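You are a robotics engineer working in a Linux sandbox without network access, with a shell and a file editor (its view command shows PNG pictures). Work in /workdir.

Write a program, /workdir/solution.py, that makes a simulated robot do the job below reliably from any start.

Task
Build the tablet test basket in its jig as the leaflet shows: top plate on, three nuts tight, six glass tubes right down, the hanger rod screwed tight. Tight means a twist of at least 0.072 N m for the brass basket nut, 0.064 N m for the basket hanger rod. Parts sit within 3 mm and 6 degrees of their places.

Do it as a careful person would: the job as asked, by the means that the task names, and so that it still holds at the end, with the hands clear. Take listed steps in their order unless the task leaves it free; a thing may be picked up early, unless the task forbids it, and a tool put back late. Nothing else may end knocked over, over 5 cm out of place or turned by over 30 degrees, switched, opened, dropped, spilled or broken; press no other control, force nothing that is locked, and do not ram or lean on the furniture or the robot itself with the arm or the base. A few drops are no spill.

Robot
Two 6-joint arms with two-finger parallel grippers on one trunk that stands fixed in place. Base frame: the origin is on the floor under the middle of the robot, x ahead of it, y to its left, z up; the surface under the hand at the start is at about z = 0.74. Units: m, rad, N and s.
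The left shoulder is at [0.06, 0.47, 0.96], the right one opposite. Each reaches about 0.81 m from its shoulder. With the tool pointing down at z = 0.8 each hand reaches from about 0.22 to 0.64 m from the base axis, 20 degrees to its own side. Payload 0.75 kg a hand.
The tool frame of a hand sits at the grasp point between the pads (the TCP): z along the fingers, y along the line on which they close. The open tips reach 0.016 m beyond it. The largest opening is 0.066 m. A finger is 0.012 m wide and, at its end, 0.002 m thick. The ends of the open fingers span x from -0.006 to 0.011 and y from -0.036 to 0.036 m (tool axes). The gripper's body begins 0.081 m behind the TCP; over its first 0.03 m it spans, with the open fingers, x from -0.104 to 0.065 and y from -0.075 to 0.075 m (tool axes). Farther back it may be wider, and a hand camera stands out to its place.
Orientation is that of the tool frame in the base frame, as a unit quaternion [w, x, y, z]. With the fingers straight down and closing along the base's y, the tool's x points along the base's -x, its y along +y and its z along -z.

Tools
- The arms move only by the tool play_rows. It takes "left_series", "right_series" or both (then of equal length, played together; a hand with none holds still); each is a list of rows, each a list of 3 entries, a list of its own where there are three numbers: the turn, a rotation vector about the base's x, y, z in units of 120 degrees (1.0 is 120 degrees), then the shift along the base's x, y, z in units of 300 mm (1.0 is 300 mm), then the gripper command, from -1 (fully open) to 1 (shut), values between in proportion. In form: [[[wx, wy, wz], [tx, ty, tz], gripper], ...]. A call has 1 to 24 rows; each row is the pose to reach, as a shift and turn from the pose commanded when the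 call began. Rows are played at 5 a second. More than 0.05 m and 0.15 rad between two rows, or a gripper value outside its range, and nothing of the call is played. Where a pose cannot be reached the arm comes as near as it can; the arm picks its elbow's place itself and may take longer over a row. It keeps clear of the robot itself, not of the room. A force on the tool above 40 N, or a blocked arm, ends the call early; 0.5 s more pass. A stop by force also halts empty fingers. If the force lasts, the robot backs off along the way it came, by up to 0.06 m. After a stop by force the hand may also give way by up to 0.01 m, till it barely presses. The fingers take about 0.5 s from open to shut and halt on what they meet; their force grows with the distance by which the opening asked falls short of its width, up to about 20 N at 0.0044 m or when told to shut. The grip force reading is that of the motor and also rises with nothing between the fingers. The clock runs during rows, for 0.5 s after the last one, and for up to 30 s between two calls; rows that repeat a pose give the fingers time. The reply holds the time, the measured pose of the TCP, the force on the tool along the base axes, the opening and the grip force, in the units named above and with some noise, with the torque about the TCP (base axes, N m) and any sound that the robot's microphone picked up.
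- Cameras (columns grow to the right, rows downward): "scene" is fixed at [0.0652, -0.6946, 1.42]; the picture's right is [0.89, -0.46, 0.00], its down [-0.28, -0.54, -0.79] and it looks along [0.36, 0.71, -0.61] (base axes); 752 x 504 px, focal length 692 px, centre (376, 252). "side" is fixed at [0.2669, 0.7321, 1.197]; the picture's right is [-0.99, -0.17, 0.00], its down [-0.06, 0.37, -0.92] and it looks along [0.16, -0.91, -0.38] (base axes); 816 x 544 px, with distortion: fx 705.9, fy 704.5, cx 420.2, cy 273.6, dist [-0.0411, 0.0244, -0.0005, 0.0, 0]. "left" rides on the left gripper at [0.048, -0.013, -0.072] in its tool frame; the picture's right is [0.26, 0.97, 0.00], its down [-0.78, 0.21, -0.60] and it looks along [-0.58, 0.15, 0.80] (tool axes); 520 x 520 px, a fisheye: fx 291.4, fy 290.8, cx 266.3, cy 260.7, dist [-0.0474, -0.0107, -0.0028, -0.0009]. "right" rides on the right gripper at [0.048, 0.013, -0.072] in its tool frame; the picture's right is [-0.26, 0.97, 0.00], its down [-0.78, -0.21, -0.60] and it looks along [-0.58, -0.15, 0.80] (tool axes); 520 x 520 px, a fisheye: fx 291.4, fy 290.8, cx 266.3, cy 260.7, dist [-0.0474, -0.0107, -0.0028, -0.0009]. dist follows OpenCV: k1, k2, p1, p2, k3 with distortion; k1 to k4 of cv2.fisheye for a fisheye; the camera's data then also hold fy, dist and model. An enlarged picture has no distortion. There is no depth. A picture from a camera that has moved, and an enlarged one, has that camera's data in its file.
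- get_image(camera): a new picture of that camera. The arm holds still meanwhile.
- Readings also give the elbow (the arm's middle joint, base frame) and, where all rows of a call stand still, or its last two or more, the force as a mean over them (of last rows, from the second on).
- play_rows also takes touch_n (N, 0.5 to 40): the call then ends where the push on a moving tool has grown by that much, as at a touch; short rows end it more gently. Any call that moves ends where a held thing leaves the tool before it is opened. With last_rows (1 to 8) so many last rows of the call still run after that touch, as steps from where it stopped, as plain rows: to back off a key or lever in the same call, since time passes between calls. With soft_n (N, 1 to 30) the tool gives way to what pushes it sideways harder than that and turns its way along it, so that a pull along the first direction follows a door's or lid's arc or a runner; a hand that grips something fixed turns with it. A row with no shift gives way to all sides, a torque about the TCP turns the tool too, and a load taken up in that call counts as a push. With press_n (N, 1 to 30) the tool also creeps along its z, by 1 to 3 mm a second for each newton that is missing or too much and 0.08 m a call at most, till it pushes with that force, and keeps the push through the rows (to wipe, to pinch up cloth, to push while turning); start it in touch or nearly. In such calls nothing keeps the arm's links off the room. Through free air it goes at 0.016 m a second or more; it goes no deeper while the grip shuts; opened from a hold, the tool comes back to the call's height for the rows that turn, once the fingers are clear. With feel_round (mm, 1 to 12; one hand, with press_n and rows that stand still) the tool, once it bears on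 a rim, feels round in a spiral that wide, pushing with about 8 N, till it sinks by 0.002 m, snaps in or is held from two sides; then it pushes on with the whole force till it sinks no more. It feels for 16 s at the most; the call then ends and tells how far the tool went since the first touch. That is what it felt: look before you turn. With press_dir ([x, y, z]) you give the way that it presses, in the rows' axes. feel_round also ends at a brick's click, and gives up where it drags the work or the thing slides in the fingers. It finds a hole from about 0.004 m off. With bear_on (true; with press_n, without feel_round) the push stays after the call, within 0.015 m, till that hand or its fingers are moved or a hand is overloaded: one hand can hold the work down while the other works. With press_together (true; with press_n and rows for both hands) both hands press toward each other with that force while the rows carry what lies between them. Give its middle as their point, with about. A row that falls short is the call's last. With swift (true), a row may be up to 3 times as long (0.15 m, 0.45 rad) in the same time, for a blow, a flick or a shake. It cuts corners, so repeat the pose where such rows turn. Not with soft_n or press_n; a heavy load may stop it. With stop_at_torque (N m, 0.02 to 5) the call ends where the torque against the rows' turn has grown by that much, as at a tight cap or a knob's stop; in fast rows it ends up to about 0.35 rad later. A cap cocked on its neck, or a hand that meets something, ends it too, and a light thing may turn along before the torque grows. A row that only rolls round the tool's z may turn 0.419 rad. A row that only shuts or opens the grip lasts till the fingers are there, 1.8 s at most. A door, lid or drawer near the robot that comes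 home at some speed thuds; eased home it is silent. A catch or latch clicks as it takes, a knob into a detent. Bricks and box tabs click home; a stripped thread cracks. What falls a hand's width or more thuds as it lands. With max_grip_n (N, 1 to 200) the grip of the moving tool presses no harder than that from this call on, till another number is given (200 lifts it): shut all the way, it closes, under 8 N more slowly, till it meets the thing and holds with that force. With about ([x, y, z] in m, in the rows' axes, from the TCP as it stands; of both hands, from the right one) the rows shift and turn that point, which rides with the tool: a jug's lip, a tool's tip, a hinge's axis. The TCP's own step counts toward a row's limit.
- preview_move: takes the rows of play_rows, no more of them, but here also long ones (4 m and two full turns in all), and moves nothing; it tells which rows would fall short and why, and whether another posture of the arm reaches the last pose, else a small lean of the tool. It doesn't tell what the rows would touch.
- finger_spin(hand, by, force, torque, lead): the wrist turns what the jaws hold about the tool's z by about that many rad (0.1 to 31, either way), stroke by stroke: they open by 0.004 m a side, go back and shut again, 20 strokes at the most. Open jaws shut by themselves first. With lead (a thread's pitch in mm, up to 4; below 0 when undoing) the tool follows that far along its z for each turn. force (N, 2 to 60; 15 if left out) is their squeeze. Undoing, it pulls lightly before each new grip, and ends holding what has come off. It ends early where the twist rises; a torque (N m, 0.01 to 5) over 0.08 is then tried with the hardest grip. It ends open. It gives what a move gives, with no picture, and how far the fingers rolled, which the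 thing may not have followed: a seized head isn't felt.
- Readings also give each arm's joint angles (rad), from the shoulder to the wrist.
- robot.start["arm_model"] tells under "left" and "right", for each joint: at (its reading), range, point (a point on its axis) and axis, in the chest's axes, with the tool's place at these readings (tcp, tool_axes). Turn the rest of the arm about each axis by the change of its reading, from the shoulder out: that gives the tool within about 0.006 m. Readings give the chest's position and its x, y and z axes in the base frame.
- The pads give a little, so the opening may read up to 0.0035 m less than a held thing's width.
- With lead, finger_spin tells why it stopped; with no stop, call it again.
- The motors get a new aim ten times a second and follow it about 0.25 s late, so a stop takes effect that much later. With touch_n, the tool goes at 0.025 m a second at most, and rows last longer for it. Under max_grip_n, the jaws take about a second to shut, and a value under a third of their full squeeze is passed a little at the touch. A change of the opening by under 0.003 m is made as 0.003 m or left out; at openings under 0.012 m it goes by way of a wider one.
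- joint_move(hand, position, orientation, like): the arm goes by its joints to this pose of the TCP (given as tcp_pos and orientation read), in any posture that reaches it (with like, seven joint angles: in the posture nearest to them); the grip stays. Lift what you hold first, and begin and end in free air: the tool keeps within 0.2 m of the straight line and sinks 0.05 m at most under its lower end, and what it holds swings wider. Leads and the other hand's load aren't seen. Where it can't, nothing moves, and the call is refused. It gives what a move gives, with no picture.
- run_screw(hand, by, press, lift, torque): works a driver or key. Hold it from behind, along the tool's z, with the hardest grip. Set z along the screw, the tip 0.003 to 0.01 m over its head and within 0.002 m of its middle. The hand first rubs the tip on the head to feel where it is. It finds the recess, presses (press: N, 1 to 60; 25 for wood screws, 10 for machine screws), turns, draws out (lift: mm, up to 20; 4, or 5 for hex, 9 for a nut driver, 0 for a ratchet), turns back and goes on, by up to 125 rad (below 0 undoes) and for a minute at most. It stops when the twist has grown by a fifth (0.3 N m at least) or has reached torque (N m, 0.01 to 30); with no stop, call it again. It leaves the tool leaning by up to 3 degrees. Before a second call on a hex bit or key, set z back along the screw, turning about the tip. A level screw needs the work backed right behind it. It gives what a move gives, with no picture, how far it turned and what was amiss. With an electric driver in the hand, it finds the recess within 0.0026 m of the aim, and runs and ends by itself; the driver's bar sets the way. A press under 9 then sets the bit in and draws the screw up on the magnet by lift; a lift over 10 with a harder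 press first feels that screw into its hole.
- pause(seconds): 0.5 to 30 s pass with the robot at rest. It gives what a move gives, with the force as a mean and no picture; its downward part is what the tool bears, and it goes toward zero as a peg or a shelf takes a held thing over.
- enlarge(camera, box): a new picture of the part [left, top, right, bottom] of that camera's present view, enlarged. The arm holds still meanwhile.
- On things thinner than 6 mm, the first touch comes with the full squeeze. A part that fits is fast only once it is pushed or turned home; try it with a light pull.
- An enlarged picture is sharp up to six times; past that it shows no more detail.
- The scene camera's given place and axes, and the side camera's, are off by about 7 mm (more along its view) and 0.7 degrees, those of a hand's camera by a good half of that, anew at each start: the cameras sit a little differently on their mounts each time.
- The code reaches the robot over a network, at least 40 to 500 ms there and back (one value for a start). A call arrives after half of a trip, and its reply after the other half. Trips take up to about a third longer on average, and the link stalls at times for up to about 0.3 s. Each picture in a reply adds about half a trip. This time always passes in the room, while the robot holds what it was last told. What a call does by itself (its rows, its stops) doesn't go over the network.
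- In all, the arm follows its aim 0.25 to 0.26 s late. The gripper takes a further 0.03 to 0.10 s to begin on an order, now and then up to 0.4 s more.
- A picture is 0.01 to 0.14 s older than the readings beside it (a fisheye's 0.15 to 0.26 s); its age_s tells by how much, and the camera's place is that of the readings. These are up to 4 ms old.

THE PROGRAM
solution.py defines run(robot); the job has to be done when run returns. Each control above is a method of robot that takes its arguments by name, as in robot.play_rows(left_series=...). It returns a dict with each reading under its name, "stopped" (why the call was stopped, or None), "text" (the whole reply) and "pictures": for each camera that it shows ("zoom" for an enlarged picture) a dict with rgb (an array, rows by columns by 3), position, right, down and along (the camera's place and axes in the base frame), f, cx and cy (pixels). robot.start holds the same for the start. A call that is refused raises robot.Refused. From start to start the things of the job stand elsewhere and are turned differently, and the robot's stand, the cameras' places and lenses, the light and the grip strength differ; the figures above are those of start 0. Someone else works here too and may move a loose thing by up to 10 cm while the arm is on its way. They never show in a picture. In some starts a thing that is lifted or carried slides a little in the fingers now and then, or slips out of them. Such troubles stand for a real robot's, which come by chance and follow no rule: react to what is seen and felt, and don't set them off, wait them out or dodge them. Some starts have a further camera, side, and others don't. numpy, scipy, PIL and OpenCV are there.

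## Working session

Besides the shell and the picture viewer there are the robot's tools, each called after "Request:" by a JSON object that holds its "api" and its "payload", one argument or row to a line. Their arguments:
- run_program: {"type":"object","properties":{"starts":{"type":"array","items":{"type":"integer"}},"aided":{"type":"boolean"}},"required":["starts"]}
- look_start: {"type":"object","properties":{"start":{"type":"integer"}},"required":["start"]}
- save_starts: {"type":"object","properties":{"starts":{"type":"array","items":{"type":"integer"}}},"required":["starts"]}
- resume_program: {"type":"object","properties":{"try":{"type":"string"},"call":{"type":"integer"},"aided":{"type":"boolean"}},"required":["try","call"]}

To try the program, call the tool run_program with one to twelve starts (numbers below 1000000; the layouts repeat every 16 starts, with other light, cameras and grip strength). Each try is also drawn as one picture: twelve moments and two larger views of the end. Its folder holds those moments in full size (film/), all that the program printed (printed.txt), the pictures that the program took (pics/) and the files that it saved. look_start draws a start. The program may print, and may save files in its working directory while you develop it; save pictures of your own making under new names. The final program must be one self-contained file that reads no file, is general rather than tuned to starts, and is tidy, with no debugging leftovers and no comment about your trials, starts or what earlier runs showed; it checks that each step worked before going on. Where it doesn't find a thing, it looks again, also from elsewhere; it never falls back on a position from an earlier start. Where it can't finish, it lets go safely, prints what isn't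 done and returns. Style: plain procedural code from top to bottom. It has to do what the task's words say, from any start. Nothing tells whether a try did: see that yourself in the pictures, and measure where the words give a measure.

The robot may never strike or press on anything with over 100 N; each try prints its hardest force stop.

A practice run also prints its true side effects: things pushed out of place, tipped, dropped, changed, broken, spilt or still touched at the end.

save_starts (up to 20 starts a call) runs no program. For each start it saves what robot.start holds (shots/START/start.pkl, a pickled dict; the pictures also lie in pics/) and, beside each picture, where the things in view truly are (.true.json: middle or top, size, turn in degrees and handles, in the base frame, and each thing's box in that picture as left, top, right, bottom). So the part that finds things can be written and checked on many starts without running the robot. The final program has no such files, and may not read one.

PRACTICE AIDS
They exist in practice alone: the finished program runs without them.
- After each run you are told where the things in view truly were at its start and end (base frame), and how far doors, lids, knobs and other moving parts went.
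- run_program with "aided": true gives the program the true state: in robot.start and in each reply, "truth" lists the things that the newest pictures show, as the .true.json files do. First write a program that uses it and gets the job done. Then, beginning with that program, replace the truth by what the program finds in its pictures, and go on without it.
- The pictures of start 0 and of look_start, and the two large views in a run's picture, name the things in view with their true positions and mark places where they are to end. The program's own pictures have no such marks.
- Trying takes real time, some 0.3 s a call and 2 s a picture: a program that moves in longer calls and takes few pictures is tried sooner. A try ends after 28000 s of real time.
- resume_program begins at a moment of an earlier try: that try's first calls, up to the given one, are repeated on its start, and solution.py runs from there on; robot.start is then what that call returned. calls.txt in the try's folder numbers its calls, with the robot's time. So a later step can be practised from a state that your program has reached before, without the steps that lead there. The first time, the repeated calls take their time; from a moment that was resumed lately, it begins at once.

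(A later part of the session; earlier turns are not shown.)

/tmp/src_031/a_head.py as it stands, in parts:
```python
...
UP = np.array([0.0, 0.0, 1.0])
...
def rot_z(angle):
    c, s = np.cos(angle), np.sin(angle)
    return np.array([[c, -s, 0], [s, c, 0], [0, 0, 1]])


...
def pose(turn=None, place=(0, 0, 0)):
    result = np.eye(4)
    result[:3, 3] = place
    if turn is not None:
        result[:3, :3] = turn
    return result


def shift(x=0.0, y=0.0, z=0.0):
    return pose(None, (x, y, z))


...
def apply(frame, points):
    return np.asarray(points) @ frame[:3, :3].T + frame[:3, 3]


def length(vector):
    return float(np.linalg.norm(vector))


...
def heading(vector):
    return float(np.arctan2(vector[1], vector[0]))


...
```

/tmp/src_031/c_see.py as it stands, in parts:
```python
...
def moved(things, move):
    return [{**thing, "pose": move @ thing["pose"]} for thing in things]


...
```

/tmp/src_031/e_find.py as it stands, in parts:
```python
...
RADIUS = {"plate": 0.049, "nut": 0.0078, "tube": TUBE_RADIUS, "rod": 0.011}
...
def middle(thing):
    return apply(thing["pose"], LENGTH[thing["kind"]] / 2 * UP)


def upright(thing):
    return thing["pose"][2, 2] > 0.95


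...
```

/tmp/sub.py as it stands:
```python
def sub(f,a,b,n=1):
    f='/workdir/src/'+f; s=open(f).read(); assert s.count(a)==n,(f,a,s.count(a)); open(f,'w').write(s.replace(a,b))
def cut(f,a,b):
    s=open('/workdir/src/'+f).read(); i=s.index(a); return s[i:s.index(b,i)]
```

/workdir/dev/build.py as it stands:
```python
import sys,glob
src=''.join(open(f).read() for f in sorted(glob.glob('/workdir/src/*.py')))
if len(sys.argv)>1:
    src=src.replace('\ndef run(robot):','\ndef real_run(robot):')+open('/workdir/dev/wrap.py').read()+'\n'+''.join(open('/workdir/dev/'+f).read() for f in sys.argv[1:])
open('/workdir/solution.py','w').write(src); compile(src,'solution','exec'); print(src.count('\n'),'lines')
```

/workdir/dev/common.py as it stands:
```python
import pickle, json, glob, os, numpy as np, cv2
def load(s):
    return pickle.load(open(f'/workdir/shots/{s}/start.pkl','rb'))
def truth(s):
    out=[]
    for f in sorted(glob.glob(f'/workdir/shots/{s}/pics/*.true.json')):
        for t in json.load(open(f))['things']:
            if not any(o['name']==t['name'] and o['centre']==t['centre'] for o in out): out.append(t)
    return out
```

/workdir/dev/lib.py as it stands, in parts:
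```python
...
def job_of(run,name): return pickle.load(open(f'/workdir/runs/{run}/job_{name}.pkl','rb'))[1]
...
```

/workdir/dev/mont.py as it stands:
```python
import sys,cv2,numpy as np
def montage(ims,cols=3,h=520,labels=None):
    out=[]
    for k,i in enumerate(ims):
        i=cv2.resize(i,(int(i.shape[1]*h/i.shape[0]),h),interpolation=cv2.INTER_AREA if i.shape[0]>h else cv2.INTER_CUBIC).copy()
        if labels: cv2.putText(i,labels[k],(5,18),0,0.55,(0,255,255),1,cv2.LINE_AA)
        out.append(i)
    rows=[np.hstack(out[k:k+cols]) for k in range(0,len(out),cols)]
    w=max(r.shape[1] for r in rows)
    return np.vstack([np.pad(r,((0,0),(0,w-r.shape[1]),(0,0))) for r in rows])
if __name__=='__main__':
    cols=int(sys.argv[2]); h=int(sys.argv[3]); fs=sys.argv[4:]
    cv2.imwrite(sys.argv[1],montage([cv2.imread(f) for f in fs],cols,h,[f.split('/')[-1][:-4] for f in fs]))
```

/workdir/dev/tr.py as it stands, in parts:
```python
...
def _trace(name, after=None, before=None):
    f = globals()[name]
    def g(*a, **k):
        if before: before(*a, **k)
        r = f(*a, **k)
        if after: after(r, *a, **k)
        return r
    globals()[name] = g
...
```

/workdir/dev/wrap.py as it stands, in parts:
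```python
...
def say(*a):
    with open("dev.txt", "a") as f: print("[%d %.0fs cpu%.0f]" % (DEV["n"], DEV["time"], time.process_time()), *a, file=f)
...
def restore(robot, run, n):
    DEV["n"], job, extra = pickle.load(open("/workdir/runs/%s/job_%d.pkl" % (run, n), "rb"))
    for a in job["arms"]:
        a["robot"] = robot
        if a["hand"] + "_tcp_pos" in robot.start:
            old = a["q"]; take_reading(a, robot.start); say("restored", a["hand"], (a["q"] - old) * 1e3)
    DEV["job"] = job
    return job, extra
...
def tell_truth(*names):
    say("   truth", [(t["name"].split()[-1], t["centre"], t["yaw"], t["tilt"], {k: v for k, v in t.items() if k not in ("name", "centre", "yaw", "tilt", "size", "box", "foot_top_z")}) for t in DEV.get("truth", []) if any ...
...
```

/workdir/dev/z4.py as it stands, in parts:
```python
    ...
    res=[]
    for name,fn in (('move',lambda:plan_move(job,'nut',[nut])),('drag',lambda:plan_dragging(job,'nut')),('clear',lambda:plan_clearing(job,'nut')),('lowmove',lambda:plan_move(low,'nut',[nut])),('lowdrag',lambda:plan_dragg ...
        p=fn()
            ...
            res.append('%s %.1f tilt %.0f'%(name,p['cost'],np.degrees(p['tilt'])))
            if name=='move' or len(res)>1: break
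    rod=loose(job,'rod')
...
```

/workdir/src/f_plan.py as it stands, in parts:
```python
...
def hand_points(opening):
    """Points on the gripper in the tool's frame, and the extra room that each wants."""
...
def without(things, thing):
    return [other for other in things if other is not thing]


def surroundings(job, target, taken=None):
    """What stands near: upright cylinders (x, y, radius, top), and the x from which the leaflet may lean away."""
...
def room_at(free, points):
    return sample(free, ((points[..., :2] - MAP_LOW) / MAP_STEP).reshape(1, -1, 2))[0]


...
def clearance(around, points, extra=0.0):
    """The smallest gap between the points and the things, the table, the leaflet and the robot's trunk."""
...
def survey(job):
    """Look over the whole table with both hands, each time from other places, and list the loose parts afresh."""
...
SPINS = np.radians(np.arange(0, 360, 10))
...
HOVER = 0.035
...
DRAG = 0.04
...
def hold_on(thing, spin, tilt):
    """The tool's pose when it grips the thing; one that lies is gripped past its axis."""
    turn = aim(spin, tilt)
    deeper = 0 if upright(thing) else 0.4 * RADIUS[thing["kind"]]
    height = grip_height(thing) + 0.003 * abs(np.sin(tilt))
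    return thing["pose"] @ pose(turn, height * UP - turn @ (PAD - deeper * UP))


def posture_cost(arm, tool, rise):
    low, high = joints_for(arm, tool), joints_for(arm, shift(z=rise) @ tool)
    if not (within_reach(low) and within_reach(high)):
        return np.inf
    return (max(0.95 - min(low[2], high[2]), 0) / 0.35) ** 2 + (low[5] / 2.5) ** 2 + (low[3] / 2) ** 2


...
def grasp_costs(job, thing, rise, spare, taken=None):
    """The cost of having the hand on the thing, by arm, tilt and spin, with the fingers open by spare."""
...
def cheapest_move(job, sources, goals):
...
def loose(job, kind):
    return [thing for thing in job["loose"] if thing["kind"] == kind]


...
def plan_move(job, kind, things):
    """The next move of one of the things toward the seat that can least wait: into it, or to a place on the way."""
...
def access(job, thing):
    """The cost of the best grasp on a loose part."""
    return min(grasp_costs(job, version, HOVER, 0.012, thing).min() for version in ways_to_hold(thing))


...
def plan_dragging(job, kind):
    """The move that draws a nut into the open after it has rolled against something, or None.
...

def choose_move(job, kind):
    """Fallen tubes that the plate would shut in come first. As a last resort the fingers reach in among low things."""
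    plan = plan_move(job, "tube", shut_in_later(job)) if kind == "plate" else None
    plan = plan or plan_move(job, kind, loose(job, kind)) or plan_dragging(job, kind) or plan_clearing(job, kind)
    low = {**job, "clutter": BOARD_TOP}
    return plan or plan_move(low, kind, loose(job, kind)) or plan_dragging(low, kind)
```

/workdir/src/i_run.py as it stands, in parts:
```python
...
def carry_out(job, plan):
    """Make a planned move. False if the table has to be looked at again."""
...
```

```bash
cd /workdir/dev; cat > z5.py <<'E'
exec(open('lib.py').read())
job=job_of('032_start88',330)
nut=[t for t in loose(job,'nut') if not upright(t)][0]; rod=loose(job,'rod')[0]
job['loose']=[t for t in job['loose'] if t['kind']!='nut' or t is nut]
kind='nut'; rest={**job,'loose':without(job['loose'],nut)}
square=np.where(abs(np.sin(2 * SPINS)) < 0.1, 0, np.inf)
standing = pose(rot_z(heading(nut["pose"][:, 2])), middle(nut) - RADIUS[kind] * UP)
print(standing[:3,3], room_at(job['free'],standing[None,:3,3]))
for angle in np.radians(np.arange(0,360,45)):
    way=standing[:3,:3]@rot_z(angle)[:,0]
    track = [{"kind": kind, "pose": shift(*(far * way)) @ standing} for far in np.linspace(0.003, DRAG, 4)]
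    print(np.degrees(angle),way,'access',access(rest, moved([nut], shift(*(DRAG * way)))[0]),[(square+grasp_costs(rest, stop, HOVER, 0.012)).min().round(1) for stop in track], room_at(job['free'],np.array([t['pose'][:3,3] for t in track]))*1e3)
pts,extra=hand_points(0.027)
st={"kind": kind, "pose": shift(*(0.003*standing[:3,1]))@standing}
around=surroundings(rest,standing[:3,3]); print(around['leaflet'])
for spin in (90,270):
  for tilt in (0,10,20,28,36,44,52):
    tool=hold_on(st,np.radians(spin),np.radians(tilt)); P=apply(tool,pts)
    g=[clearance(around,P[i:i+1],extra[i]) for i in range(len(P))]; i=int(np.argmin(g))
    print(spin,tilt,'%.1f'%(g[i]*1e3),pts[i]*1e3,P[i]*1e3,[round(posture_cost(a,tool,HOVER),1) for a in job['arms']])
E
python3 z5.py
```

```text
[0.52 0.25 0.74] [0.01]
0.0 [0.29 0.96 0.  ] access inf [np.float64(inf), np.float64(inf), np.float64(inf), np.float64(inf)] [8.4  0.   0.   2.91]
45.0 [-0.47  0.88  0.  ] access 2.185851986839756 [np.float64(inf), np.float64(2.7), np.float64(0.3), np.float64(0.3)] [ 9.96  9.94 16.75 25.43]
90.0 [-0.96  0.29  0.  ] access 1.7541475003262976 [np.float64(inf), np.float64(0.6), np.float64(0.3), np.float64(0.2)] [12.14 18.85 29.95 41.01]
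135.0 [-0.88 -0.47  0.  ] access 0.6575471712673704 [np.float64(inf), np.float64(1.9), np.float64(0.3), np.float64(0.3)] [12.81 24.45 36.42 48.51]
180.0 [-0.29 -0.96  0.  ] access 3.6849984735082906 [np.float64(inf), np.float64(2.0), np.float64(1.0), np.float64(0.6)] [11.06 18.65 29.14 25.78]
225.0 [ 0.47 -0.88  0.  ] access 4.2281855456099855 [np.float64(inf), np.float64(4.5), np.float64(3.3), np.float64(inf)] [ 8.81  9.45 14.65 18.64]
270.0 [ 0.96 -0.29  0.  ] access inf [np.float64(inf), np.float64(inf), np.float64(inf), np.float64(inf)] [7.31 0.   0.   0.  ]
315.0 [0.88 0.47 0.  ] access inf [np.float64(inf), np.float64(inf), np.float64(inf), np.float64(inf)] [7.48 0.   0.   0.  ]
0.5467946622093967
90 0 -11.1 [ 29.4  -20.36 -54.  ] [544.62 262.   813.26] [np.float64(1.4), inf]
90 10 -13.1 [ 20.12 -20.36 -54.  ] [547.13 261.24 809.83] [inf, inf]
90 20 -13.8 [ 10.85 -20.36 -54.  ] [549.35 260.57 807.55] [inf, inf]
90 28 -17.2 [ 66. -30. -70.] [614.08 251.03 791.26] [inf, inf]
90 36 -30.3 [ 66. -30. -70.] [619.39 249.41 777.86] [inf, inf]
90 44 -43.5 [ 68. -30. -95.] [640.82 242.92 780.39] [inf, inf]
90 52 -58.1 [ 68. -30. -95.] [644.34 241.85 763.14] [inf, inf]
270 0 -13.7 [-26.25  20.36 -54.  ] [548.3  260.89 813.26] [np.float64(0.0), inf]
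270 10 -2.9 [-26.25  20.36 -54.  ] [536.23 264.54 817.89] [np.float64(0.0), inf]
270 20 -1.2 [-6.72 14.97  1.  ] [522.55 263.06 761.88] [np.float64(0.0), inf]
270 28 -1.2 [-6.72 14.97  1.  ] [520.17 263.78 762.72] [inf, inf]
270 36 -0.7 [-4.95 20.    6.  ] [520.64 268.89 758.08] [inf, inf]
270 44 -0.5 [-3.53 18.2  10.  ] [520.05 267.19 754.55] [inf, inf]
270 52 -0.2 [-2.47 16.85 13.  ] [520.06 265.78 752.17] [inf, inf]
```

```bash
cd /workdir/dev; sed -i 's/np.linspace(0.003, DRAG, 4)/np.linspace(0.005, DRAG, 4)/' ../src/f_plan.py; python3 z3.py | tail -1
cat > /tmp/add.py <<'E'
    if not res:
        rest={**low,'loose':without(job['loose'],nut)}; square=np.where(abs(np.sin(2 * SPINS)) < 0.1, 0, np.inf)
        standing = pose(rot_z(heading(nut["pose"][:, 2])), middle(nut) - RADIUS['nut'] * UP)
        W=[standing[:3,:3]@rot_z(a)[:,0] for a in np.radians(np.arange(0,360,45))]
        f1=lambda x:'%.0f'%x if x<np.inf else '-'
        res=['NONE start',' '.join(f1((square+grasp_costs(rest,{'kind':'nut','pose':shift(*(0.005*w))@standing},HOVER,0.012)).min()) for w in W),'acc4',' '.join(f1(access(rest,moved([nut],shift(*(0.04*w)))[0])) for w in W),'acc8',' '.join(f1(access(rest,moved([nut],shift(*(0.08*w)))[0])) for w in W)]
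E
python3 - <<'E'
s=open('z4.py').read(); s=s.replace("    rod=loose(job,'rod')\n",open('/tmp/add.py').read()+"    rod=loose(job,'rod')\n").replace("if name=='move' or len(res)>1: break","break"); open('z4.py','w').write(s)
E
(python3 z4.py 1 200 > /tmp/z4a.txt &) ; python3 z4.py 2 200 > /tmp/z4b.txt; sleep 12; cat /tmp/z4a.txt /tmp/z4b.txt; grep -l restore *.py
```

```text
4.502673625946045 None
030_start65 [527. 180.] jig 85 rod 176 rel 45 ['NONE start', '- - - - - - - -', 'acc4', '0 1 5 - - - 2 1', 'acc8', '0 0 0 - - - 3 4']
032_start91 [455.  43.] jig 92 rod 306 rel -90 ['NONE start', '- - - - - - - -', 'acc4', '- 3 2 - - - - 4', 'acc8', '- - - - - - - -']
032_start83 [569. 360.] jig 253 rod 38 rel 90 ['drag 2.9 tilt 20']
028_start76 [534. 178.] jig 188 rod 40 rel -90 ['drag 2.8 tilt 20']
032_start83 [413.  78.] jig 86 rod 303 rel -90 ['drag 8.7 tilt 10']
030_start69 [383.   0.] jig 82 rod 212 rel 90 ['lowmove 18.3 tilt 81']
032_start86 [524. 322.] jig 142 rod 41 rel 0 ['move 8.2 tilt 72']
030_start67 [614. 296.] jig 216 rod 40 rel 90 ['NONE start', '- - - - - - - -', 'acc4', '- - - - - 2 4 -', 'acc8', '- - 2 4 1 1 6 -']
030_start64 [506. 157.] jig 174 rod 38 rel -90 ['drag 2.5 tilt 20']
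028_start76 [402. -58.] jig 85 rod 303 rel 70 ['NONE start', '- - - - - - - -', 'acc4', '- - - - - - 2 -', 'acc8', '- 4 - - - - 0 -']
032_start96 [551. -86.] jig 92 rod 233 rel -90 ['drag 4.5 tilt 28']
030_start44 [618. 200.] jig 258 rod 47 rel -90 ['NONE start', '- - - - - - - -', 'acc4', '- - 5 2 1 6 - -', 'acc8', '- - - 3 1 0 - 2']
030_start66 [587. 104.] jig 144 rod 211 rel 90 ['NONE start', '- - - - - - - -', 'acc4', '- - - - - 1 - -', 'acc8', '- - - - - 4 - 4']
032_start105 [473. -46.] jig 80 rod 313 rel 90 ['lowmove 14.4 tilt -80']
030_start66 [373. 177.] jig 86 rod 209 rel -90 ['drag 3.0 tilt 20']
032_start96 [506. 139.] jig 156 rod 38 rel 180 ['move 14.7 tilt 110']
028_start67 [624. 254.] jig 191 rod 82 rel 90 ['drag 11.2 tilt 44']
030_start67 [556. 347.] jig 236 rod 38 rel 90 ['drag 2.9 tilt 20']
032_start104 [328.  13.] jig 97 rod 334 rel 90 ['drag 3.7 tilt 0']
032_start85 [336.  19.] jig 92 rod 222 rel 90 ['drag 2.5 tilt 20']
028_start76 [588.  39.] jig 157 rod 155 rel 0 ['move 9.3 tilt -70']
030_start64 [514. -89.] jig 76 rod 237 rel -90 ['lowmove 15.2 tilt -80']
030_start73 [646. 198.] jig 224 rod 68 rel 45 ['NONE start', '- - - - - - - -', 'acc4', '2 5 - - - - - 6', 'acc8', '1 - - - - 2 - 0']
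032_start96 [419. -60.] jig 86 rod 241 rel 0 ['move 10.3 tilt -70']
028_start65 [522. 207.] jig 98 rod 151 rel 90 ['drag 2.8 tilt 10']
028_start71 [367.   2.] jig 98 rod 193 rel 90 ['drag 1.3 tilt 0']
030_start69 [336.  19.] jig 92 rod 221 rel -90 ['drag 2.7 tilt 20']
032_start105 [647.  62.] jig 152 rod 188 rel 45 ['NONE start', '- - - - - - - -', 'acc4', '- - - - - - - -', 'acc8', '- - - - - 3 3 -']
030_start76 [546. 224.] jig 233 rod 40 rel -90 ['drag 2.6 tilt 20']
028_start71 [508.  -4.] jig 95 rod 53 rel 180 ['lowmove 12.2 tilt 90']
032_start91 [587. 324.] jig 241 rod 43 rel 45 ['NONE start', '- - - - - - - -', 'acc4', '2 1 - - - 3 - 2', 'acc8', '1 0 1 5 2 1 - -']
030_start38 [662. 221.] jig 169 rod 171 rel 90 ['lowmove 13.4 tilt 90']
028_start70 [424. 201.] jig 75 rod 199 rel -90 ['drag 2.8 tilt 20']
030_start71 [511. -34.] jig 81 rod 53 rel 45 ['NONE start', '- - - - - - - -', 'acc4', '- 3 5 - - - - -', 'acc8', '- 1 1 - - - - -']
032_start87 [560.  18.] jig 151 rod 35 rel 45 ['lowmove 7.8 tilt -52']
032_start96 [629.   4.] jig 138 rod 167 rel 180 ['NONE start', '- - - - - - - -', 'acc4', '- - - - - - - -', 'acc8', '- - - - - - - -']
032_start88 [468.  39.] jig 87 rod 239 rel 70 ['NONE start', '- - - - - - - -', 'acc4', '- - - - - - - 1', 'acc8', '2 - - - 4 1 5 -']
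030_start69 [437. 150.] jig 78 rod 57 rel 45 ['NONE start', '- - - - - - - -', 'acc4', '1 8 - - - - - -', 'acc8', '0 0 - - - 1 - 0']
n1.py
n2.py
n3.py
n4.py
n5.py
wrap.py
```

```bash
cd /workdir/dev; cmp ../solution.py final_031.py && echo "solution is final_031"; diff -r /tmp/src_031 ../src; sed -i 's/0.003, DRAG/0.005, DRAG/; s/(0.003\*standing/(0.005*standing/' z5.py; python3 z5.py; cat n5.py n4.py
```

```text
solution is final_031
diff -r /tmp/src_031/d_room.py ../src/d_room.py
107a108,114
> def best_turn(view, start, count, doubt):
>     """Fit the jig from that many equal turns of a pose. Returns the best pose, its share and the next best share."""
>     jigs = [{"kind": "jig", "pose": start @ pose(rot_z(2 * np.pi * turn / count))} for turn in range(count)]
>     fits = sorted([(*match_basket(view, [jig], [], doubt), jig["pose"]) for jig in jigs], key=lambda entry: -entry[1])
>     return fits[0][0] @ fits[0][2], fits[0][1], fits[1][1]
> 
> 
109c116,119
<     """Look for the jig with an arm that is not yet calibrated. One of its four quarter turns must clearly fit best."""
---
>     """Look for the jig with an arm that is not yet calibrated.
> 
>     Its base looks alike every quarter of a turn and its posts every third of one, so one pose must clearly fit best.
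>     """
112,117c122,124
<         jigs = [{"kind": "jig", "pose": guess @ pose(rot_z(quarter * np.pi / 2))} for quarter in range(4)]
<         fits = [(*match_basket(view, [jig], [], 0.02), jig["pose"]) for jig in jigs]
<         fits.sort(key=lambda result: -result[1])
<         move, share, start = fits[0]
<         if share > max(0.55, fits[1][1] + 0.12):
<             seen = move @ start
---
>         seen, _, other_quarter = best_turn(view, guess, 4, 0.02)
>         seen, share, other_third = best_turn(view, seen, 3, 0.002)
>         if share > max(0.55, other_quarter + 0.12, other_third + 0.06):
diff -r /tmp/src_031/f_plan.py ../src/f_plan.py
168a169
> DRAG = 0.04
369a371,389
> def plan_dragging(job, kind):
>     """The move that draws a nut into the open after it has rolled against something, or None.
> 
>     It is taken off centre, by its faces or by its sides, as if it stood upright.
>     """
>     best, square = {"cost": np.inf}, np.where(abs(np.sin(2 * SPINS)) < 0.1, 0, np.inf)
>     for nut in [thing for thing in loose(job, kind) if kind == "nut" and not upright(thing)]:
>         rest = {**job, "loose": without(job["loose"], nut)}
>         standing = pose(rot_z(heading(nut["pose"][:, 2])), middle(nut) - RADIUS[kind] * UP)
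>         for way in [standing[:3, :3] @ rot_z(angle)[:, 0] for angle in np.radians(np.arange(0, 360, 45))]:
>             onward = 1 + access(rest, moved([nut], shift(*(DRAG * way)))[0])
>             if onward < best["cost"]:
>                 track = [{"kind": kind, "pose": shift(*(far * way)) @ standing} for far in np.linspace(0.005, DRAG, 4)]
>                 costs = square + np.max([grasp_costs(rest, stop, HOVER, 0.012) for stop in track], 0)
>                 plan = cheapest_move(job, [(nut, track[0], costs)], [(track[-1], costs, onward)])
>                 best = min(best, {**plan, "slide": True}, key=lambda entry: entry["cost"])
>     return best if best["cost"] < np.inf else None
> 
> 
373,374c393,395
<     plan = plan or plan_move(job, kind, loose(job, kind)) or plan_clearing(job, kind)
<     return plan or plan_move({**job, "clutter": BOARD_TOP}, kind, loose(job, kind))
---
>     plan = plan or plan_move(job, kind, loose(job, kind)) or plan_dragging(job, kind) or plan_clearing(job, kind)
>     low = {**job, "clutter": BOARD_TOP}
>     return plan or plan_move(low, kind, loose(job, kind)) or plan_dragging(low, kind)
diff -r /tmp/src_031/i_run.py ../src/i_run.py
40c40,41
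<         job["slid"] += (plan["goal"] - plan["thing"]["pose"])[:3, 3] * [1, 1, 0]
---
>         if plan["thing"]["kind"] == "rod":
>             job["slid"] += (plan["goal"] - plan["thing"]["pose"])[:3, 3] * [1, 1, 0]
[0.52 0.25 0.74] [0.01]
0.0 [0.29 0.96 0.  ] access inf [np.float64(inf), np.float64(inf), np.float64(inf), np.float64(inf)] [7.15 0.   0.   2.91]
45.0 [-0.47  0.88  0.  ] access 2.185851986839756 [np.float64(inf), np.float64(2.0), np.float64(0.3), np.float64(0.3)] [ 8.99 10.55 17.19 25.43]
90.0 [-0.96  0.29  0.  ] access 1.7541475003262976 [np.float64(inf), np.float64(0.6), np.float64(0.3), np.float64(0.2)] [12.82 20.03 30.52 41.01]
135.0 [-0.88 -0.47  0.  ] access 0.6575471712673704 [np.float64(inf), np.float64(1.3), np.float64(0.3), np.float64(0.3)] [14.63 25.81 37.14 48.51]
180.0 [-0.29 -0.96  0.  ] access 3.6849984735082906 [np.float64(inf), np.float64(1.7), np.float64(0.9), np.float64(0.6)] [11.99 19.71 29.71 25.78]
225.0 [ 0.47 -0.88  0.  ] access 4.2281855456099855 [np.float64(inf), np.float64(4.5), np.float64(3.3), np.float64(inf)] [ 8.08  9.78 15.2  18.64]
270.0 [ 0.96 -0.29  0.  ] access inf [np.float64(inf), np.float64(inf), np.float64(inf), np.float64(inf)] [5.44 0.   0.   0.  ]
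315.0 [0.88 0.47 0.  ] access inf [np.float64(inf), np.float64(inf), np.float64(inf), np.float64(inf)] [5.42 0.   0.   0.  ]
0.5467946622093967
90 0 -9.3 [ 29.4  -20.36 -54.  ] [542.7  262.58 813.26] [np.float64(1.4), inf]
90 10 -11.7 [ 20.12 -20.36 -54.  ] [545.22 261.82 809.83] [inf, inf]
90 20 -13.3 [ 10.85 -20.36 -54.  ] [547.44 261.15 807.55] [inf, inf]
90 28 -15.9 [ 66. -30. -70.] [612.16 251.61 791.26] [inf, inf]
90 36 -29.0 [ 66. -30. -70.] [617.48 250.   777.86] [inf, inf]
90 44 -42.2 [ 68. -30. -95.] [638.91 243.5  780.39] [inf, inf]
90 52 -56.7 [ 68. -30. -95.] [642.42 242.43 763.14] [inf, inf]
270 0 -12.6 [-26.25  20.36 -54.  ] [546.39 261.47 813.26] [np.float64(0.0), inf]
270 10 -1.2 [-6.72 14.97  1.  ] [523.5  262.77 760.33] [np.float64(0.0), inf]
270 20 -1.2 [-6.72 14.97  1.  ] [520.64 263.64 761.88] [np.float64(0.0), inf]
270 28 -0.6 [-4.95 20.    6.  ] [520.46 268.95 757.47] [inf, inf]
270 36 -0.3 [-3.53 18.2  10.  ] [519.36 267.4  754.01] [inf, inf]
270 44 0.0 [-1.4 15.5 16. ] [519.88 264.42 748.75] [inf, inf]
270 52 0.1 [-1.4 15.5 16. ] [519.39 264.57 749.49] [inf, inf]
def main(robot):
    job, (i, seat, goal) = restore(robot, "013_start5", 133); arm = job["arms"][i]
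    def peek(tag):
        v = look_at(arm, seat[:3, 3] + 0.01 * UP, 0.03); status(arm, tag, seat)
        old = arm["held"]["pose"]; ok = measure_held(job, arm, v)
        move, share = match([v], job["basket"][:1], [in_hand(arm), job["basket"][1]], [0.002] * 3 + [0.002] * 3, 0.002, seat)
        say("      seen", six(inverse(move @ seat) @ in_hand(arm)["pose"]), "slid", six(inverse(old) @ arm["held"]["pose"]), "seat", six(inverse(seat) @ move @ seat), "%.2f" % share,
            [(t["centre"], t["tilt"]) for t in DEV["truth"] if t["centre"][2] > 0.8 and "nut" in t["name"]])
    foot = arm["held"]["pose"][:3, 3]
    for dx, dy in ((0.0035, 0), (0, 0.0028), (-0.0022, 0), (0, -0.0017), (0.0012, 0), (0, 0.001), (0, 0)):
        off = seat @ shift(dx, dy)
        lower(arm, off, 0.011)
        settle(arm, tool_for(arm, off @ shift(z=0.008)), foot, 0.0005); status(arm, "over %g %g" % (dx, dy), seat)
        lower(arm, off, 0.0025); peek("  pressed")
    save(job, "pressed", (i, seat, goal))
    set_fingers(arm, 0.024); arm["held"] = None
    glide(arm, shift(z=0.02) @ located(arm)); look_at(arm, seat[:3, 3] + 0.01 * UP, 0.03); tell_truth("nut")
def main(robot):
    job, (i, seat, goal, turned) = restore(robot, "016_start5", 201); arm = job["arms"][i]
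    def peek(tag):
        look_at(arm, seat[:3, 3] + 0.01 * UP, 0.02); status(arm, tag, seat); say("      ", [(t["name"][-5:], t["yaw"], t["centre"][2]) for t in DEV["truth"] if t["centre"][2] > 0.78 and ("nut" in t["name"] or "frame" in t["name"] or "plate" in t["name"])], "lag", (arm["command"][5] - arm["q"][5]) * 1e3, arm["q"][5])
    def at(spin, z): return joints_for(arm, hold_on({"kind": "nut", "pose": shift(*seat[:3, 3]) @ shift(z=z)}, spin, 0))
    def sweep(a, b, za, zb, step=0.12): 
        n = int(abs(b - a) / step) + 1
        return [at(a + (b - a) * k / n, za + (zb - za) * k / n) for k in range(1, n + 1)]
    a = 1.6
    follow(arm, sweep(a, a - 2.0, 0, 0)); a -= 2.0; peek("a %.2f" % a)
    for d in [0.1] * 12 + [0.2] * 6:
        follow(arm, sweep(a, a - d, 0, 0), hold=0); a -= d; peek("a %.2f" % a)
```

```bash
cd /workdir/dev; cat > /tmp/e3.py <<'E'
exec(open('/tmp/sub.py').read())
sub('f_plan.py',cut('f_plan.py','def plan_dragging','def choose_move'),'''def plan_dragging(job, kind):
    """The move that draws a nut into the open after it has rolled against something, or None.

    It is taken off centre, by its faces or its sides, as if it stood. The fingers may graze what it lies against.
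    """
    best, square = {"cost": np.inf}, np.where(abs(np.sin(2 * SPINS)) < 0.1, 0, np.inf)
    for nut in [thing for thing in loose(job, kind) if kind == "nut" and not upright(thing)]:
        rest = {**job, "loose": without(job["loose"], nut)}
        grazing = {**rest, "free": cv2.dilate(job["free"], np.ones((5, 5)))}
        standing = pose(rot_z(heading(nut["pose"][:, 2])), middle(nut) - RADIUS[kind] * UP)
        for way in [standing[:3, :3] @ rot_z(angle)[:, 0] for angle in np.radians(np.arange(0, 360, 45))]:
            onward = 1 + access(rest, moved([nut], shift(*(DRAG * way)))[0])
            if onward < best["cost"]:
                track = [{"kind": kind, "pose": shift(*(far * way)) @ standing} for far in np.linspace(0.004, DRAG, 4)]
                costs = square + np.max([grasp_costs(grazing, stop, HOVER, 0.012) for stop in track], 0)
                plan = cheapest_move(job, [(nut, track[0], costs)], [(track[-1], costs, onward)])
                best = min(best, {**plan, "slide": True}, key=lambda entry: entry["cost"])
    return best if best["cost"] < np.inf else None


''')
sub('f_plan.py','''    return plan or plan_move(low, kind, loose(job, kind)) or plan_dragging(low, kind)
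''','''    return plan or plan_dragging(low, kind) or plan_move(low, kind, loose(job, kind))
''')
E
python3 /tmp/e3.py; python3 z3.py | tail -1
python3 - <<'E'
s=open('z4.py').read()
s=s.replace("('lowmove',lambda:plan_move(low,'nut',[nut])),('lowdrag',lambda:plan_dragging(low,'nut'))","('lowdrag',lambda:plan_dragging(low,'nut')),('lowmove',lambda:plan_move(low,'nut',[nut]))")
s=s.replace(open('/tmp/add.py').read(),''); open('z4.py','w').write(s)
E
(python3 z4.py 1 150 > /tmp/z4a.txt &) ; python3 z4.py 2 150 > /tmp/z4b.txt; sleep 12; cat /tmp/z4a.txt /tmp/z4b.txt; sed -n 236,246p ../runs/032_start88/calls.txt | cut -c1-150
```

```text
4.25945258140564 (np.float64(12.795470630110913), 'left', array([-44.,  90.]), array([513.27, 247.27, 738.26]), array([481.52, 230.3 , 738.26]), array([-25.46,  25.46,   0.  ,   0.  ,   0.  ,   0.  ]))
030_start65 [527. 180.] jig 85 rod 176 rel 45 ['lowdrag 12.3 tilt 20']
032_start91 [455.  43.] jig 92 rod 306 rel -90 NONE
032_start83 [569. 360.] jig 253 rod 38 rel 90 ['drag 2.6 tilt 10']
028_start76 [534. 178.] jig 188 rod 40 rel -90 ['drag 2.5 tilt 10']
032_start83 [413.  78.] jig 86 rod 303 rel -90 ['drag 5.3 tilt 10']
030_start69 [383.   0.] jig 82 rod 212 rel 90 ['lowmove 18.3 tilt 81']
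032_start86 [524. 322.] jig 142 rod 41 rel 0 ['move 8.2 tilt 72']
030_start67 [614. 296.] jig 216 rod 40 rel 90 NONE
030_start64 [506. 157.] jig 174 rod 38 rel -90 ['drag 2.0 tilt 10']
028_start76 [402. -58.] jig 85 rod 303 rel 70 NONE
032_start96 [551. -86.] jig 92 rod 233 rel -90 ['drag 4.5 tilt 28']
030_start44 [618. 200.] jig 258 rod 47 rel -90 NONE
030_start66 [587. 104.] jig 144 rod 211 rel 90 NONE
032_start105 [473. -46.] jig 80 rod 313 rel 90 ['lowdrag 10.1 tilt 28']
030_start66 [373. 177.] jig 86 rod 209 rel -90 ['drag 2.6 tilt 20']
032_start96 [506. 139.] jig 156 rod 38 rel 180 ['move 14.7 tilt 110']
028_start67 [624. 254.] jig 191 rod 82 rel 90 ['drag 11.1 tilt 44']
032_start85 [336.  19.] jig 92 rod 222 rel 90 ['drag 2.4 tilt 20']
028_start76 [588.  39.] jig 157 rod 155 rel 0 ['move 9.3 tilt -70']
030_start64 [514. -89.] jig 76 rod 237 rel -90 ['lowdrag 11.0 tilt 36']
030_start73 [646. 198.] jig 224 rod 68 rel 45 NONE
032_start96 [419. -60.] jig 86 rod 241 rel 0 ['move 10.3 tilt -70']
028_start65 [522. 207.] jig 98 rod 151 rel 90 ['drag 2.5 tilt 0']
028_start71 [367.   2.] jig 98 rod 193 rel 90 ['drag 1.3 tilt 0']
030_start69 [336.  19.] jig 92 rod 221 rel -90 ['drag 2.4 tilt 20']
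032_start105 [647.  62.] jig 152 rod 188 rel 45 NONE
030_start76 [546. 224.] jig 233 rod 40 rel -90 ['drag 2.0 tilt 10']
028_start71 [508.  -4.] jig 95 rod 53 rel 180 ['lowmove 12.2 tilt 90']
032_start91 [587. 324.] jig 241 rod 43 rel 45 NONE
030_start38 [662. 221.] jig 169 rod 171 rel 90 ['lowdrag 7.7 tilt 20']
028_start70 [424. 201.] jig 75 rod 199 rel -90 ['drag 2.4 tilt 20']
030_start71 [511. -34.] jig 81 rod 53 rel 45 NONE
032_start87 [560.  18.] jig 151 rod 35 rel 45 ['drag 7.6 tilt 36']
032_start96 [629.   4.] jig 138 rod 167 rel 180 NONE
032_start88 [468.  39.] jig 87 rod 239 rel 70 NONE
236 300.0 s enlarge
237 300.2 s enlarge
238 302.6 s play_rows
239 303.7 s pause
240 303.9 s enlarge
241 304.1 s enlarge
242 314.1 s play_rows
243 319.2 s play_rows
244 320.4 s pause
245 320.5 s enlarge
246 322.3 s play_rows
```

```bash
cd /workdir/dev; cat > n6.py <<'E'
_trace("plan_dragging", tell_plan)
def main(robot):
    job, _ = restore(robot, "032_start88", 241)
    for _ in range(5):
        far = [t for t in loose(job, "nut") if min(length(middle(t)[:2] - p) for p in ((0.490, 0.148), (0.428, 0.188))) > 0.01]
        say("target", [middle(t) * 1e3 for t in far])
        if not far: break
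        plan = plan_move(job, "nut", far) or plan_dragging(job, "nut")
        if plan is None: break
        if not carry_out(job, plan): survey(job)
        tell_truth("nut", "stand")
E
python3 build.py tr.py n6.py
```

```text
1983 lines
```

Request:
{"api": "resume_program", "payload": {
  "try": "032_start88",
  "call": 241,
  "aided": true
}}

```text
start 88: the program ran to its end; ended at 476 s after 116 calls; force stops 0; side effects: none; picture: runs/033_start88/film.png
truly, at the start (base frame, m): basket top plate middle [0.276, 0.274, 0.752], turned 0.0 degrees; glass basket tube middle [0.331, -0.065, 0.787], turned -99.0 degrees; glass basket tube middle [0.323, -0.116, 0.787], turned -99.0 degrees; glass basket tube middle [0.315, -0.167, 0.787], turned -99.0 degrees; glass basket tube middle [0.438, 0.001, 0.779], turned -137.0 degrees; glass basket tube middle [0.4, -0.135, 0.787], turned 91.0 degrees; glass basket tube middle [0.465, -0.191, 0.779], turned 155.0 degrees; brass basket nut middle [0.452, 0.276, 0.746], turned -127.0 degrees; brass basket nut middle [0.489, 0.143, 0.746], turned 39.0 degrees; brass basket nut middle [0.427, 0.183, 0.746], turned 71.0 degrees; basket hanger rod middle [0.549, 0.257, 0.79], turned 71.0 degrees; tube draining board middle [0.353, -0.121, 0.751], turned -99.0 degrees; basket frame middle [0.392, 0.08, 0.788], turned -90.0 degrees; hanger stand middle [0.549, 0.257, 0.753], turned -109.0 degrees; basket leaflet middle [0.64, -0.015, 0.873], turned -83.0 degrees
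truly, at the end (base frame, m): basket top plate middle [0.391, 0.08, 0.83], turned 30.0 degrees; glass basket tube middle [0.331, -0.065, 0.787], turned -99.0 degrees; glass basket tube middle [0.323, -0.116, 0.787], turned -99.0 degrees; glass basket tube middle [0.315, -0.167, 0.787], turned -99.0 degrees; glass basket tube middle [0.438, 0.001, 0.779], turned -137.0 degrees; glass basket tube middle [0.4, -0.135, 0.787], turned 91.0 degrees; glass basket tube middle [0.465, -0.191, 0.779], turned 155.0 degrees; brass basket nut middle [0.371, 0.044, 0.835], turned -69.0 degrees; brass basket nut middle [0.489, 0.143, 0.746], turned 39.0 degrees; brass basket nut middle [0.427, 0.183, 0.746], turned 71.0 degrees; basket hanger rod middle [0.549, 0.257, 0.79], turned 71.0 degrees; basket frame middle [0.392, 0.08, 0.788], turned -90.0 degrees; tube draining board middle [0.353, -0.121, 0.751], turned -99.0 degrees; basket leaflet middle [0.64, -0.015, 0.873], turned -83.0 degrees; hanger stand middle [0.549, 0.257, 0.753], turned -109.0 degrees
```

```bash
cd /workdir; cut -c1-330 runs/033_start88/dev.txt; cd dev; python3 build.py; cat ../src/h_screw.py
```

```text
[241 0s cpu1] restored left [ 4.11 -5.21  1.68 -3.05 -1.19  2.33]
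[241 0s cpu1] restored right [ 0.61 -2.02  2.42 -0.99 -2.21  1.08]
[241 0s cpu1] target [array([516.79, 249.16, 746.06])]
[241 0s cpu5] PLAN nut NONE
[241 0s cpu9] PLAN nut left slide tilt -44 cost 12.8 from [517. 249. 746.] to [482. 230. 738.] grip 5
[246 327s cpu10]   find_again [-0.85 -1.78  1.04 -1.81  0.59 -1.3 ] ['0.72']
[250 334s cpu10]     settle True [ 1.35 -0.61  1.62]
[251 335s cpu10]   fetch held w 12.2 g 33.1 F [ 1.  -1.3 -0.7]
[254 342s cpu10]   left [481.91 231.54 744.76] [([0.485, 0.227, 0.747], -16.0, 90)]
[254 342s cpu10] move_one False
[328 426s cpu16] survey ['j', 'p'] nut(428,188) tube(441,6) tube(469,-185) tube(404,-131) nut(491,149) tube(335,-61) tube(327,-112) tube(320,-163) nut(486,232,lying) rod(549,263)
[328 426s cpu16]    truth [('nut', [0.485, 0.227, 0.747], -16.0, 90, {}), ('nut', [0.489, 0.143, 0.746], 39.0, 0, {}), ('nut', [0.427, 0.183, 0.746], 71.0, 0, {})]
[328 426s cpu16] target [array([485.91, 232.44, 746.91])]
[328 426s cpu20] PLAN nut left final tilt 62 cost 9.3 from [486. 232. 747.] to [373.  49. 824.] grip 5
[328 426s cpu20] SAVED 
[332 443s cpu20]   find_again [-1.36 -0.75  0.41  1.79 -0.52  1.08] ['0.69']
[336 449s cpu20]     settle True [ 1.55 -0.08  1.55]
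[337 451s cpu20]   fetch held w 15.0 g 32.9 F [-1.7 -0.4  0.2]
[340 454s cpu20]     held True [-0.77  0.51 -0.4  -2.03 -5.43 -0.  ] ['0.26', '0.44']
[345 463s cpu20]     held True [ 3.09 -1.43 -0.49 -0.87 -2.45  0.  ] ['0.82', '0.81']
[345 463s cpu20]     seat (array([-0.49, -0.69,  0.49,  0.11,  0.16,  0.22]), 'part', array([ 3.99,  1.75, 13.5 , -0.77, -2.89,  0.07])) ['0.69']
[346 465s cpu20]     lower 9.5  left [ 1.28  0.52  9.3   0.07 -0.31  0.29] w 15.0 g 33.0 F [-1.   4.5 -0.3] M [-0.09  0.02 -0.09]
[348 468s cpu20]     settle True [0.38 0.19 0.05]
[349 469s cpu20]     lower 2.2  left [-0.46  0.54  4.44  0.05 -0.1   0.06] w 15.0 g 32.6 F [-1.5  4.  -1.4] M [0.2  0.   0.01]
[352 470s cpu21]     held True [ 0.03  0.04 -0.1  -0.04  0.06  0.  ] ['0.79', '0.79']
[352 470s cpu21]     seat (array([-0.87, -0.31,  0.44,  0.03,  0.25,  0.23]), 'part', array([-0.17,  0.  ,  4.18,  0.09, -0.12,  0.05])) ['0.67']
[352 470s cpu21]   enter True [([0.371, 0.044, 0.835], -69.0, 0)]
[357 476s cpu21]   inspect [-0.69 -0.95  0.15  0.27 -0.27 -0.  ] ['0.52', '0.69', '0.24'] [([0.371, 0.044, 0.835], -69.0, 0)]
[357 476s cpu21] move_one True
[357 476s cpu21]    truth [('nut', [0.371, 0.044, 0.835], -69.0, 0, {}), ('nut', [0.489, 0.143, 0.746], 39.0, 0, {}), ('nut', [0.427, 0.183, 0.746], 71.0, 0, {}), ('stand', [0.549, 0.257, 0.753], -109.0, 0, {})]
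[357 476s cpu21] target []
[357 476s cpu21] END rss 321 MB
1841 lines


# ---------------------------------------------------------------- screwing

PITCH = 0.0007
TWIST, FIRM_TWIST = 0.1, 0.2
LAST_TURN = 1.0
STROKE_SPARE = 0.008
BEAR_DOWN = 0.0015


def plan_strokes(job, thing):
    """The arm, tilt and range of spins with which the thing is best screwed down, or None."""
    costs = grasp_costs(job, thing, 0.015, STROKE_SPARE)
    step, best = SPINS[1], (np.inf, None)
    for arm, tilt in np.ndindex(costs.shape[:2]):
        joints = np.array([joints_for(job["arms"][arm], hold_on(thing, spin, TILTS[tilt])) for spin in SPINS])
        flips = np.abs(joints - np.roll(joints, 1, 0)).max(1) > 0.45
        for first in range(len(SPINS)):
            for count in range(3, 28):
                span = np.arange(first, first + count + 1) % len(SPINS)
                if costs[arm, tilt, span].max() == np.inf or flips[span[1:]].any():
                    break
                cost = 14 / (count * step) + 0.4 * costs[arm, tilt, span].max()
                if cost < best[0]:
                    best = (cost, (job["arms"][arm], TILTS[tilt], (first + count) * step, first * step))
    return best[1]


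def sweep(arm, thing, tilt, start, end, step):
    """The commands that carry the fingers round the thing from one (spin, height) to another."""
    count = int(abs(end[0] - start[0]) / step) + 1
    tools = [hold_on(moved([thing], shift(z=z))[0], spin, tilt) for spin, z in np.linspace(start, end, count + 1)[1:]]
    return commands_for(arm, [joints_for(arm, tool) for tool in tools])


def regrip(arm, thing, tilt, start, end):
    """Open, swing to the other spin and shut. True if the fingers are then on the thing."""
    wide = grip_for(GRIP_WIDTH[thing["kind"]] + STROKE_SPARE)
    *swinging, resting = sweep(arm, thing, tilt, start, end, 0.41 / (1 + 1.5 * abs(np.sin(tilt))))
    steps = [(command, wide) for command in [arm["command"], *swinging, swinging[-1], resting]] + [(resting, 1)]
    return play(arm, steps, swift=True) and abs(arm["width"] - GRIP_WIDTH[thing["kind"]]) < 0.004


def stroke(arm, thing, tilt, start, end, step, twist):
    """Turn the gripped thing. Returns the spin that the fingers got to, and whether the twist stopped them."""
    steps = [(command, 1) for command in sweep(arm, thing, tilt, start, end, step)[:-1]]
    free = play(arm, steps, swift=step > 0.12, stop_at_torque=twist)
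    now = heading((inverse(thing["pose"]) @ located(arm))[:3, 1]) - np.pi / 2
    between_ends = (start[0] + end[0]) / 2
    return between_ends + wrap(now - between_ends), not free and "torque" in arm["stopped"]


def run_down(arm, thing, tilt, first, last, height):
    """Turn in strokes from first to last spin. Returns the (spin, height) at which the twist stopped two, or None."""
    spin, stops = (first + last) / 2, 0
    for _ in range(int(60 / (first - last)) + 6):
        start = (first + last) / 2 if stops else first
        if not regrip(arm, thing, tilt, (spin, height), (start, height)):
            return None
        step = (0.3 if height > 0.0012 and not stops else 0.2) / (1 + 1.5 * abs(np.sin(tilt)))
        sunk = max(height - PITCH * (start - last) / (2 * np.pi), 0)
        spin, stopped = stroke(arm, thing, tilt, (start, height - BEAR_DOWN), (last, sunk - BEAR_DOWN), step, TWIST)
        height = max(height - PITCH * (start - spin) / (2 * np.pi), 0)
        stops += stopped
        if stops == 2:
            return spin, height
    return None


def tighten(arm, thing, tilt, first, last, height):
    """Run the part down and end with a slow, firmer stroke, as a stop by twist turns it back a little.

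    Returns the height at which the part came to a stop, or None.
    """
    stop = run_down(arm, thing, tilt, first, last, height)
    if stop is None:
        return None
    start, height = min((first + last + LAST_TURN) / 2, first), stop[1]
    if not regrip(arm, thing, tilt, stop, (start, height)):
        return None
    stroke(arm, thing, tilt, (start, height - BEAR_DOWN), (first + last - start, height - BEAR_DOWN), 0.06, FIRM_TWIST)
    return height


def screw_down(job, thing):
    """Screw a part that sits on its thread down till it is tight. One that is gone is struck from the basket."""
    kind = thing["kind"]
    job["basket"] = without(job["basket"], thing)
    seat = min(open_seats(job, kind), key=lambda seat: length(seat[:3, 3] - thing["pose"][:3, 3]))
    seated = {"kind": kind, "pose": pose(None, seat[:3, 3])}
    height, strokes, stopped_at = thing["pose"][2, 3] - seat[2, 3], plan_strokes(job, seated), None
    if strokes is None:
        job["basket"].append(thing)
        return False
    arm, tilt, first, last = strokes
    grip = shift(z=height) @ hold_on(seated, (first + last) / 2, tilt)
    with_it = {**job, "basket": job["basket"] + [thing]}
    make_way(with_it, arm)
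    travel(with_it, arm, shift(z=0.02) @ grip, GRIP_WIDTH[kind] + STROKE_SPARE)
    move = basket_move(job, basket_views(job, arm, thing), seat, [thing])
    if move is not None:
        off = shift(*(apply(move, seat[:3, 3]) - seat[:3, 3]))
        if glide(arm, off @ grip):
            stopped_at = tighten(arm, moved([seated], off)[0], tilt, first, last, height)
    let_go(arm, GRIP_WIDTH[kind] + STROKE_SPARE)
    sits = inspect(job, arm, seated)
    if sits is None:
        job["unsure"].append({"kind": kind, "pose": thing["pose"]})
        return False
    height = np.clip(sits[2, 3] - seat[2, 3], 0, THREAD[kind])
    tight = stopped_at is not None and min(height, (height + stopped_at) / 2) < 0.0015
    job["basket"].append({**moved([seated], shift(z=0 if tight else height))[0], "tight": tight})
    return tight
```

```bash
cd /workdir; awk 'length>120{print FILENAME": "FNR": "length}' solution.py; python3 -m pyflakes solution.py 2>&1 | head; grep -nE "DEV|open\(|pickle|truth|print\(" solution.py; cp solution.py dev/final_034.py; rm -rf /tmp/src_034; cp -r src /tmp/src_034
```

```text
python3.13: No module named pyflakes
1835:        print("Not done: the jig was not found, so nothing was fitted.")
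1841:    print("The basket is built." if done else "Not done. Not fitted or not tight: " + ", ".join(lacking))
```

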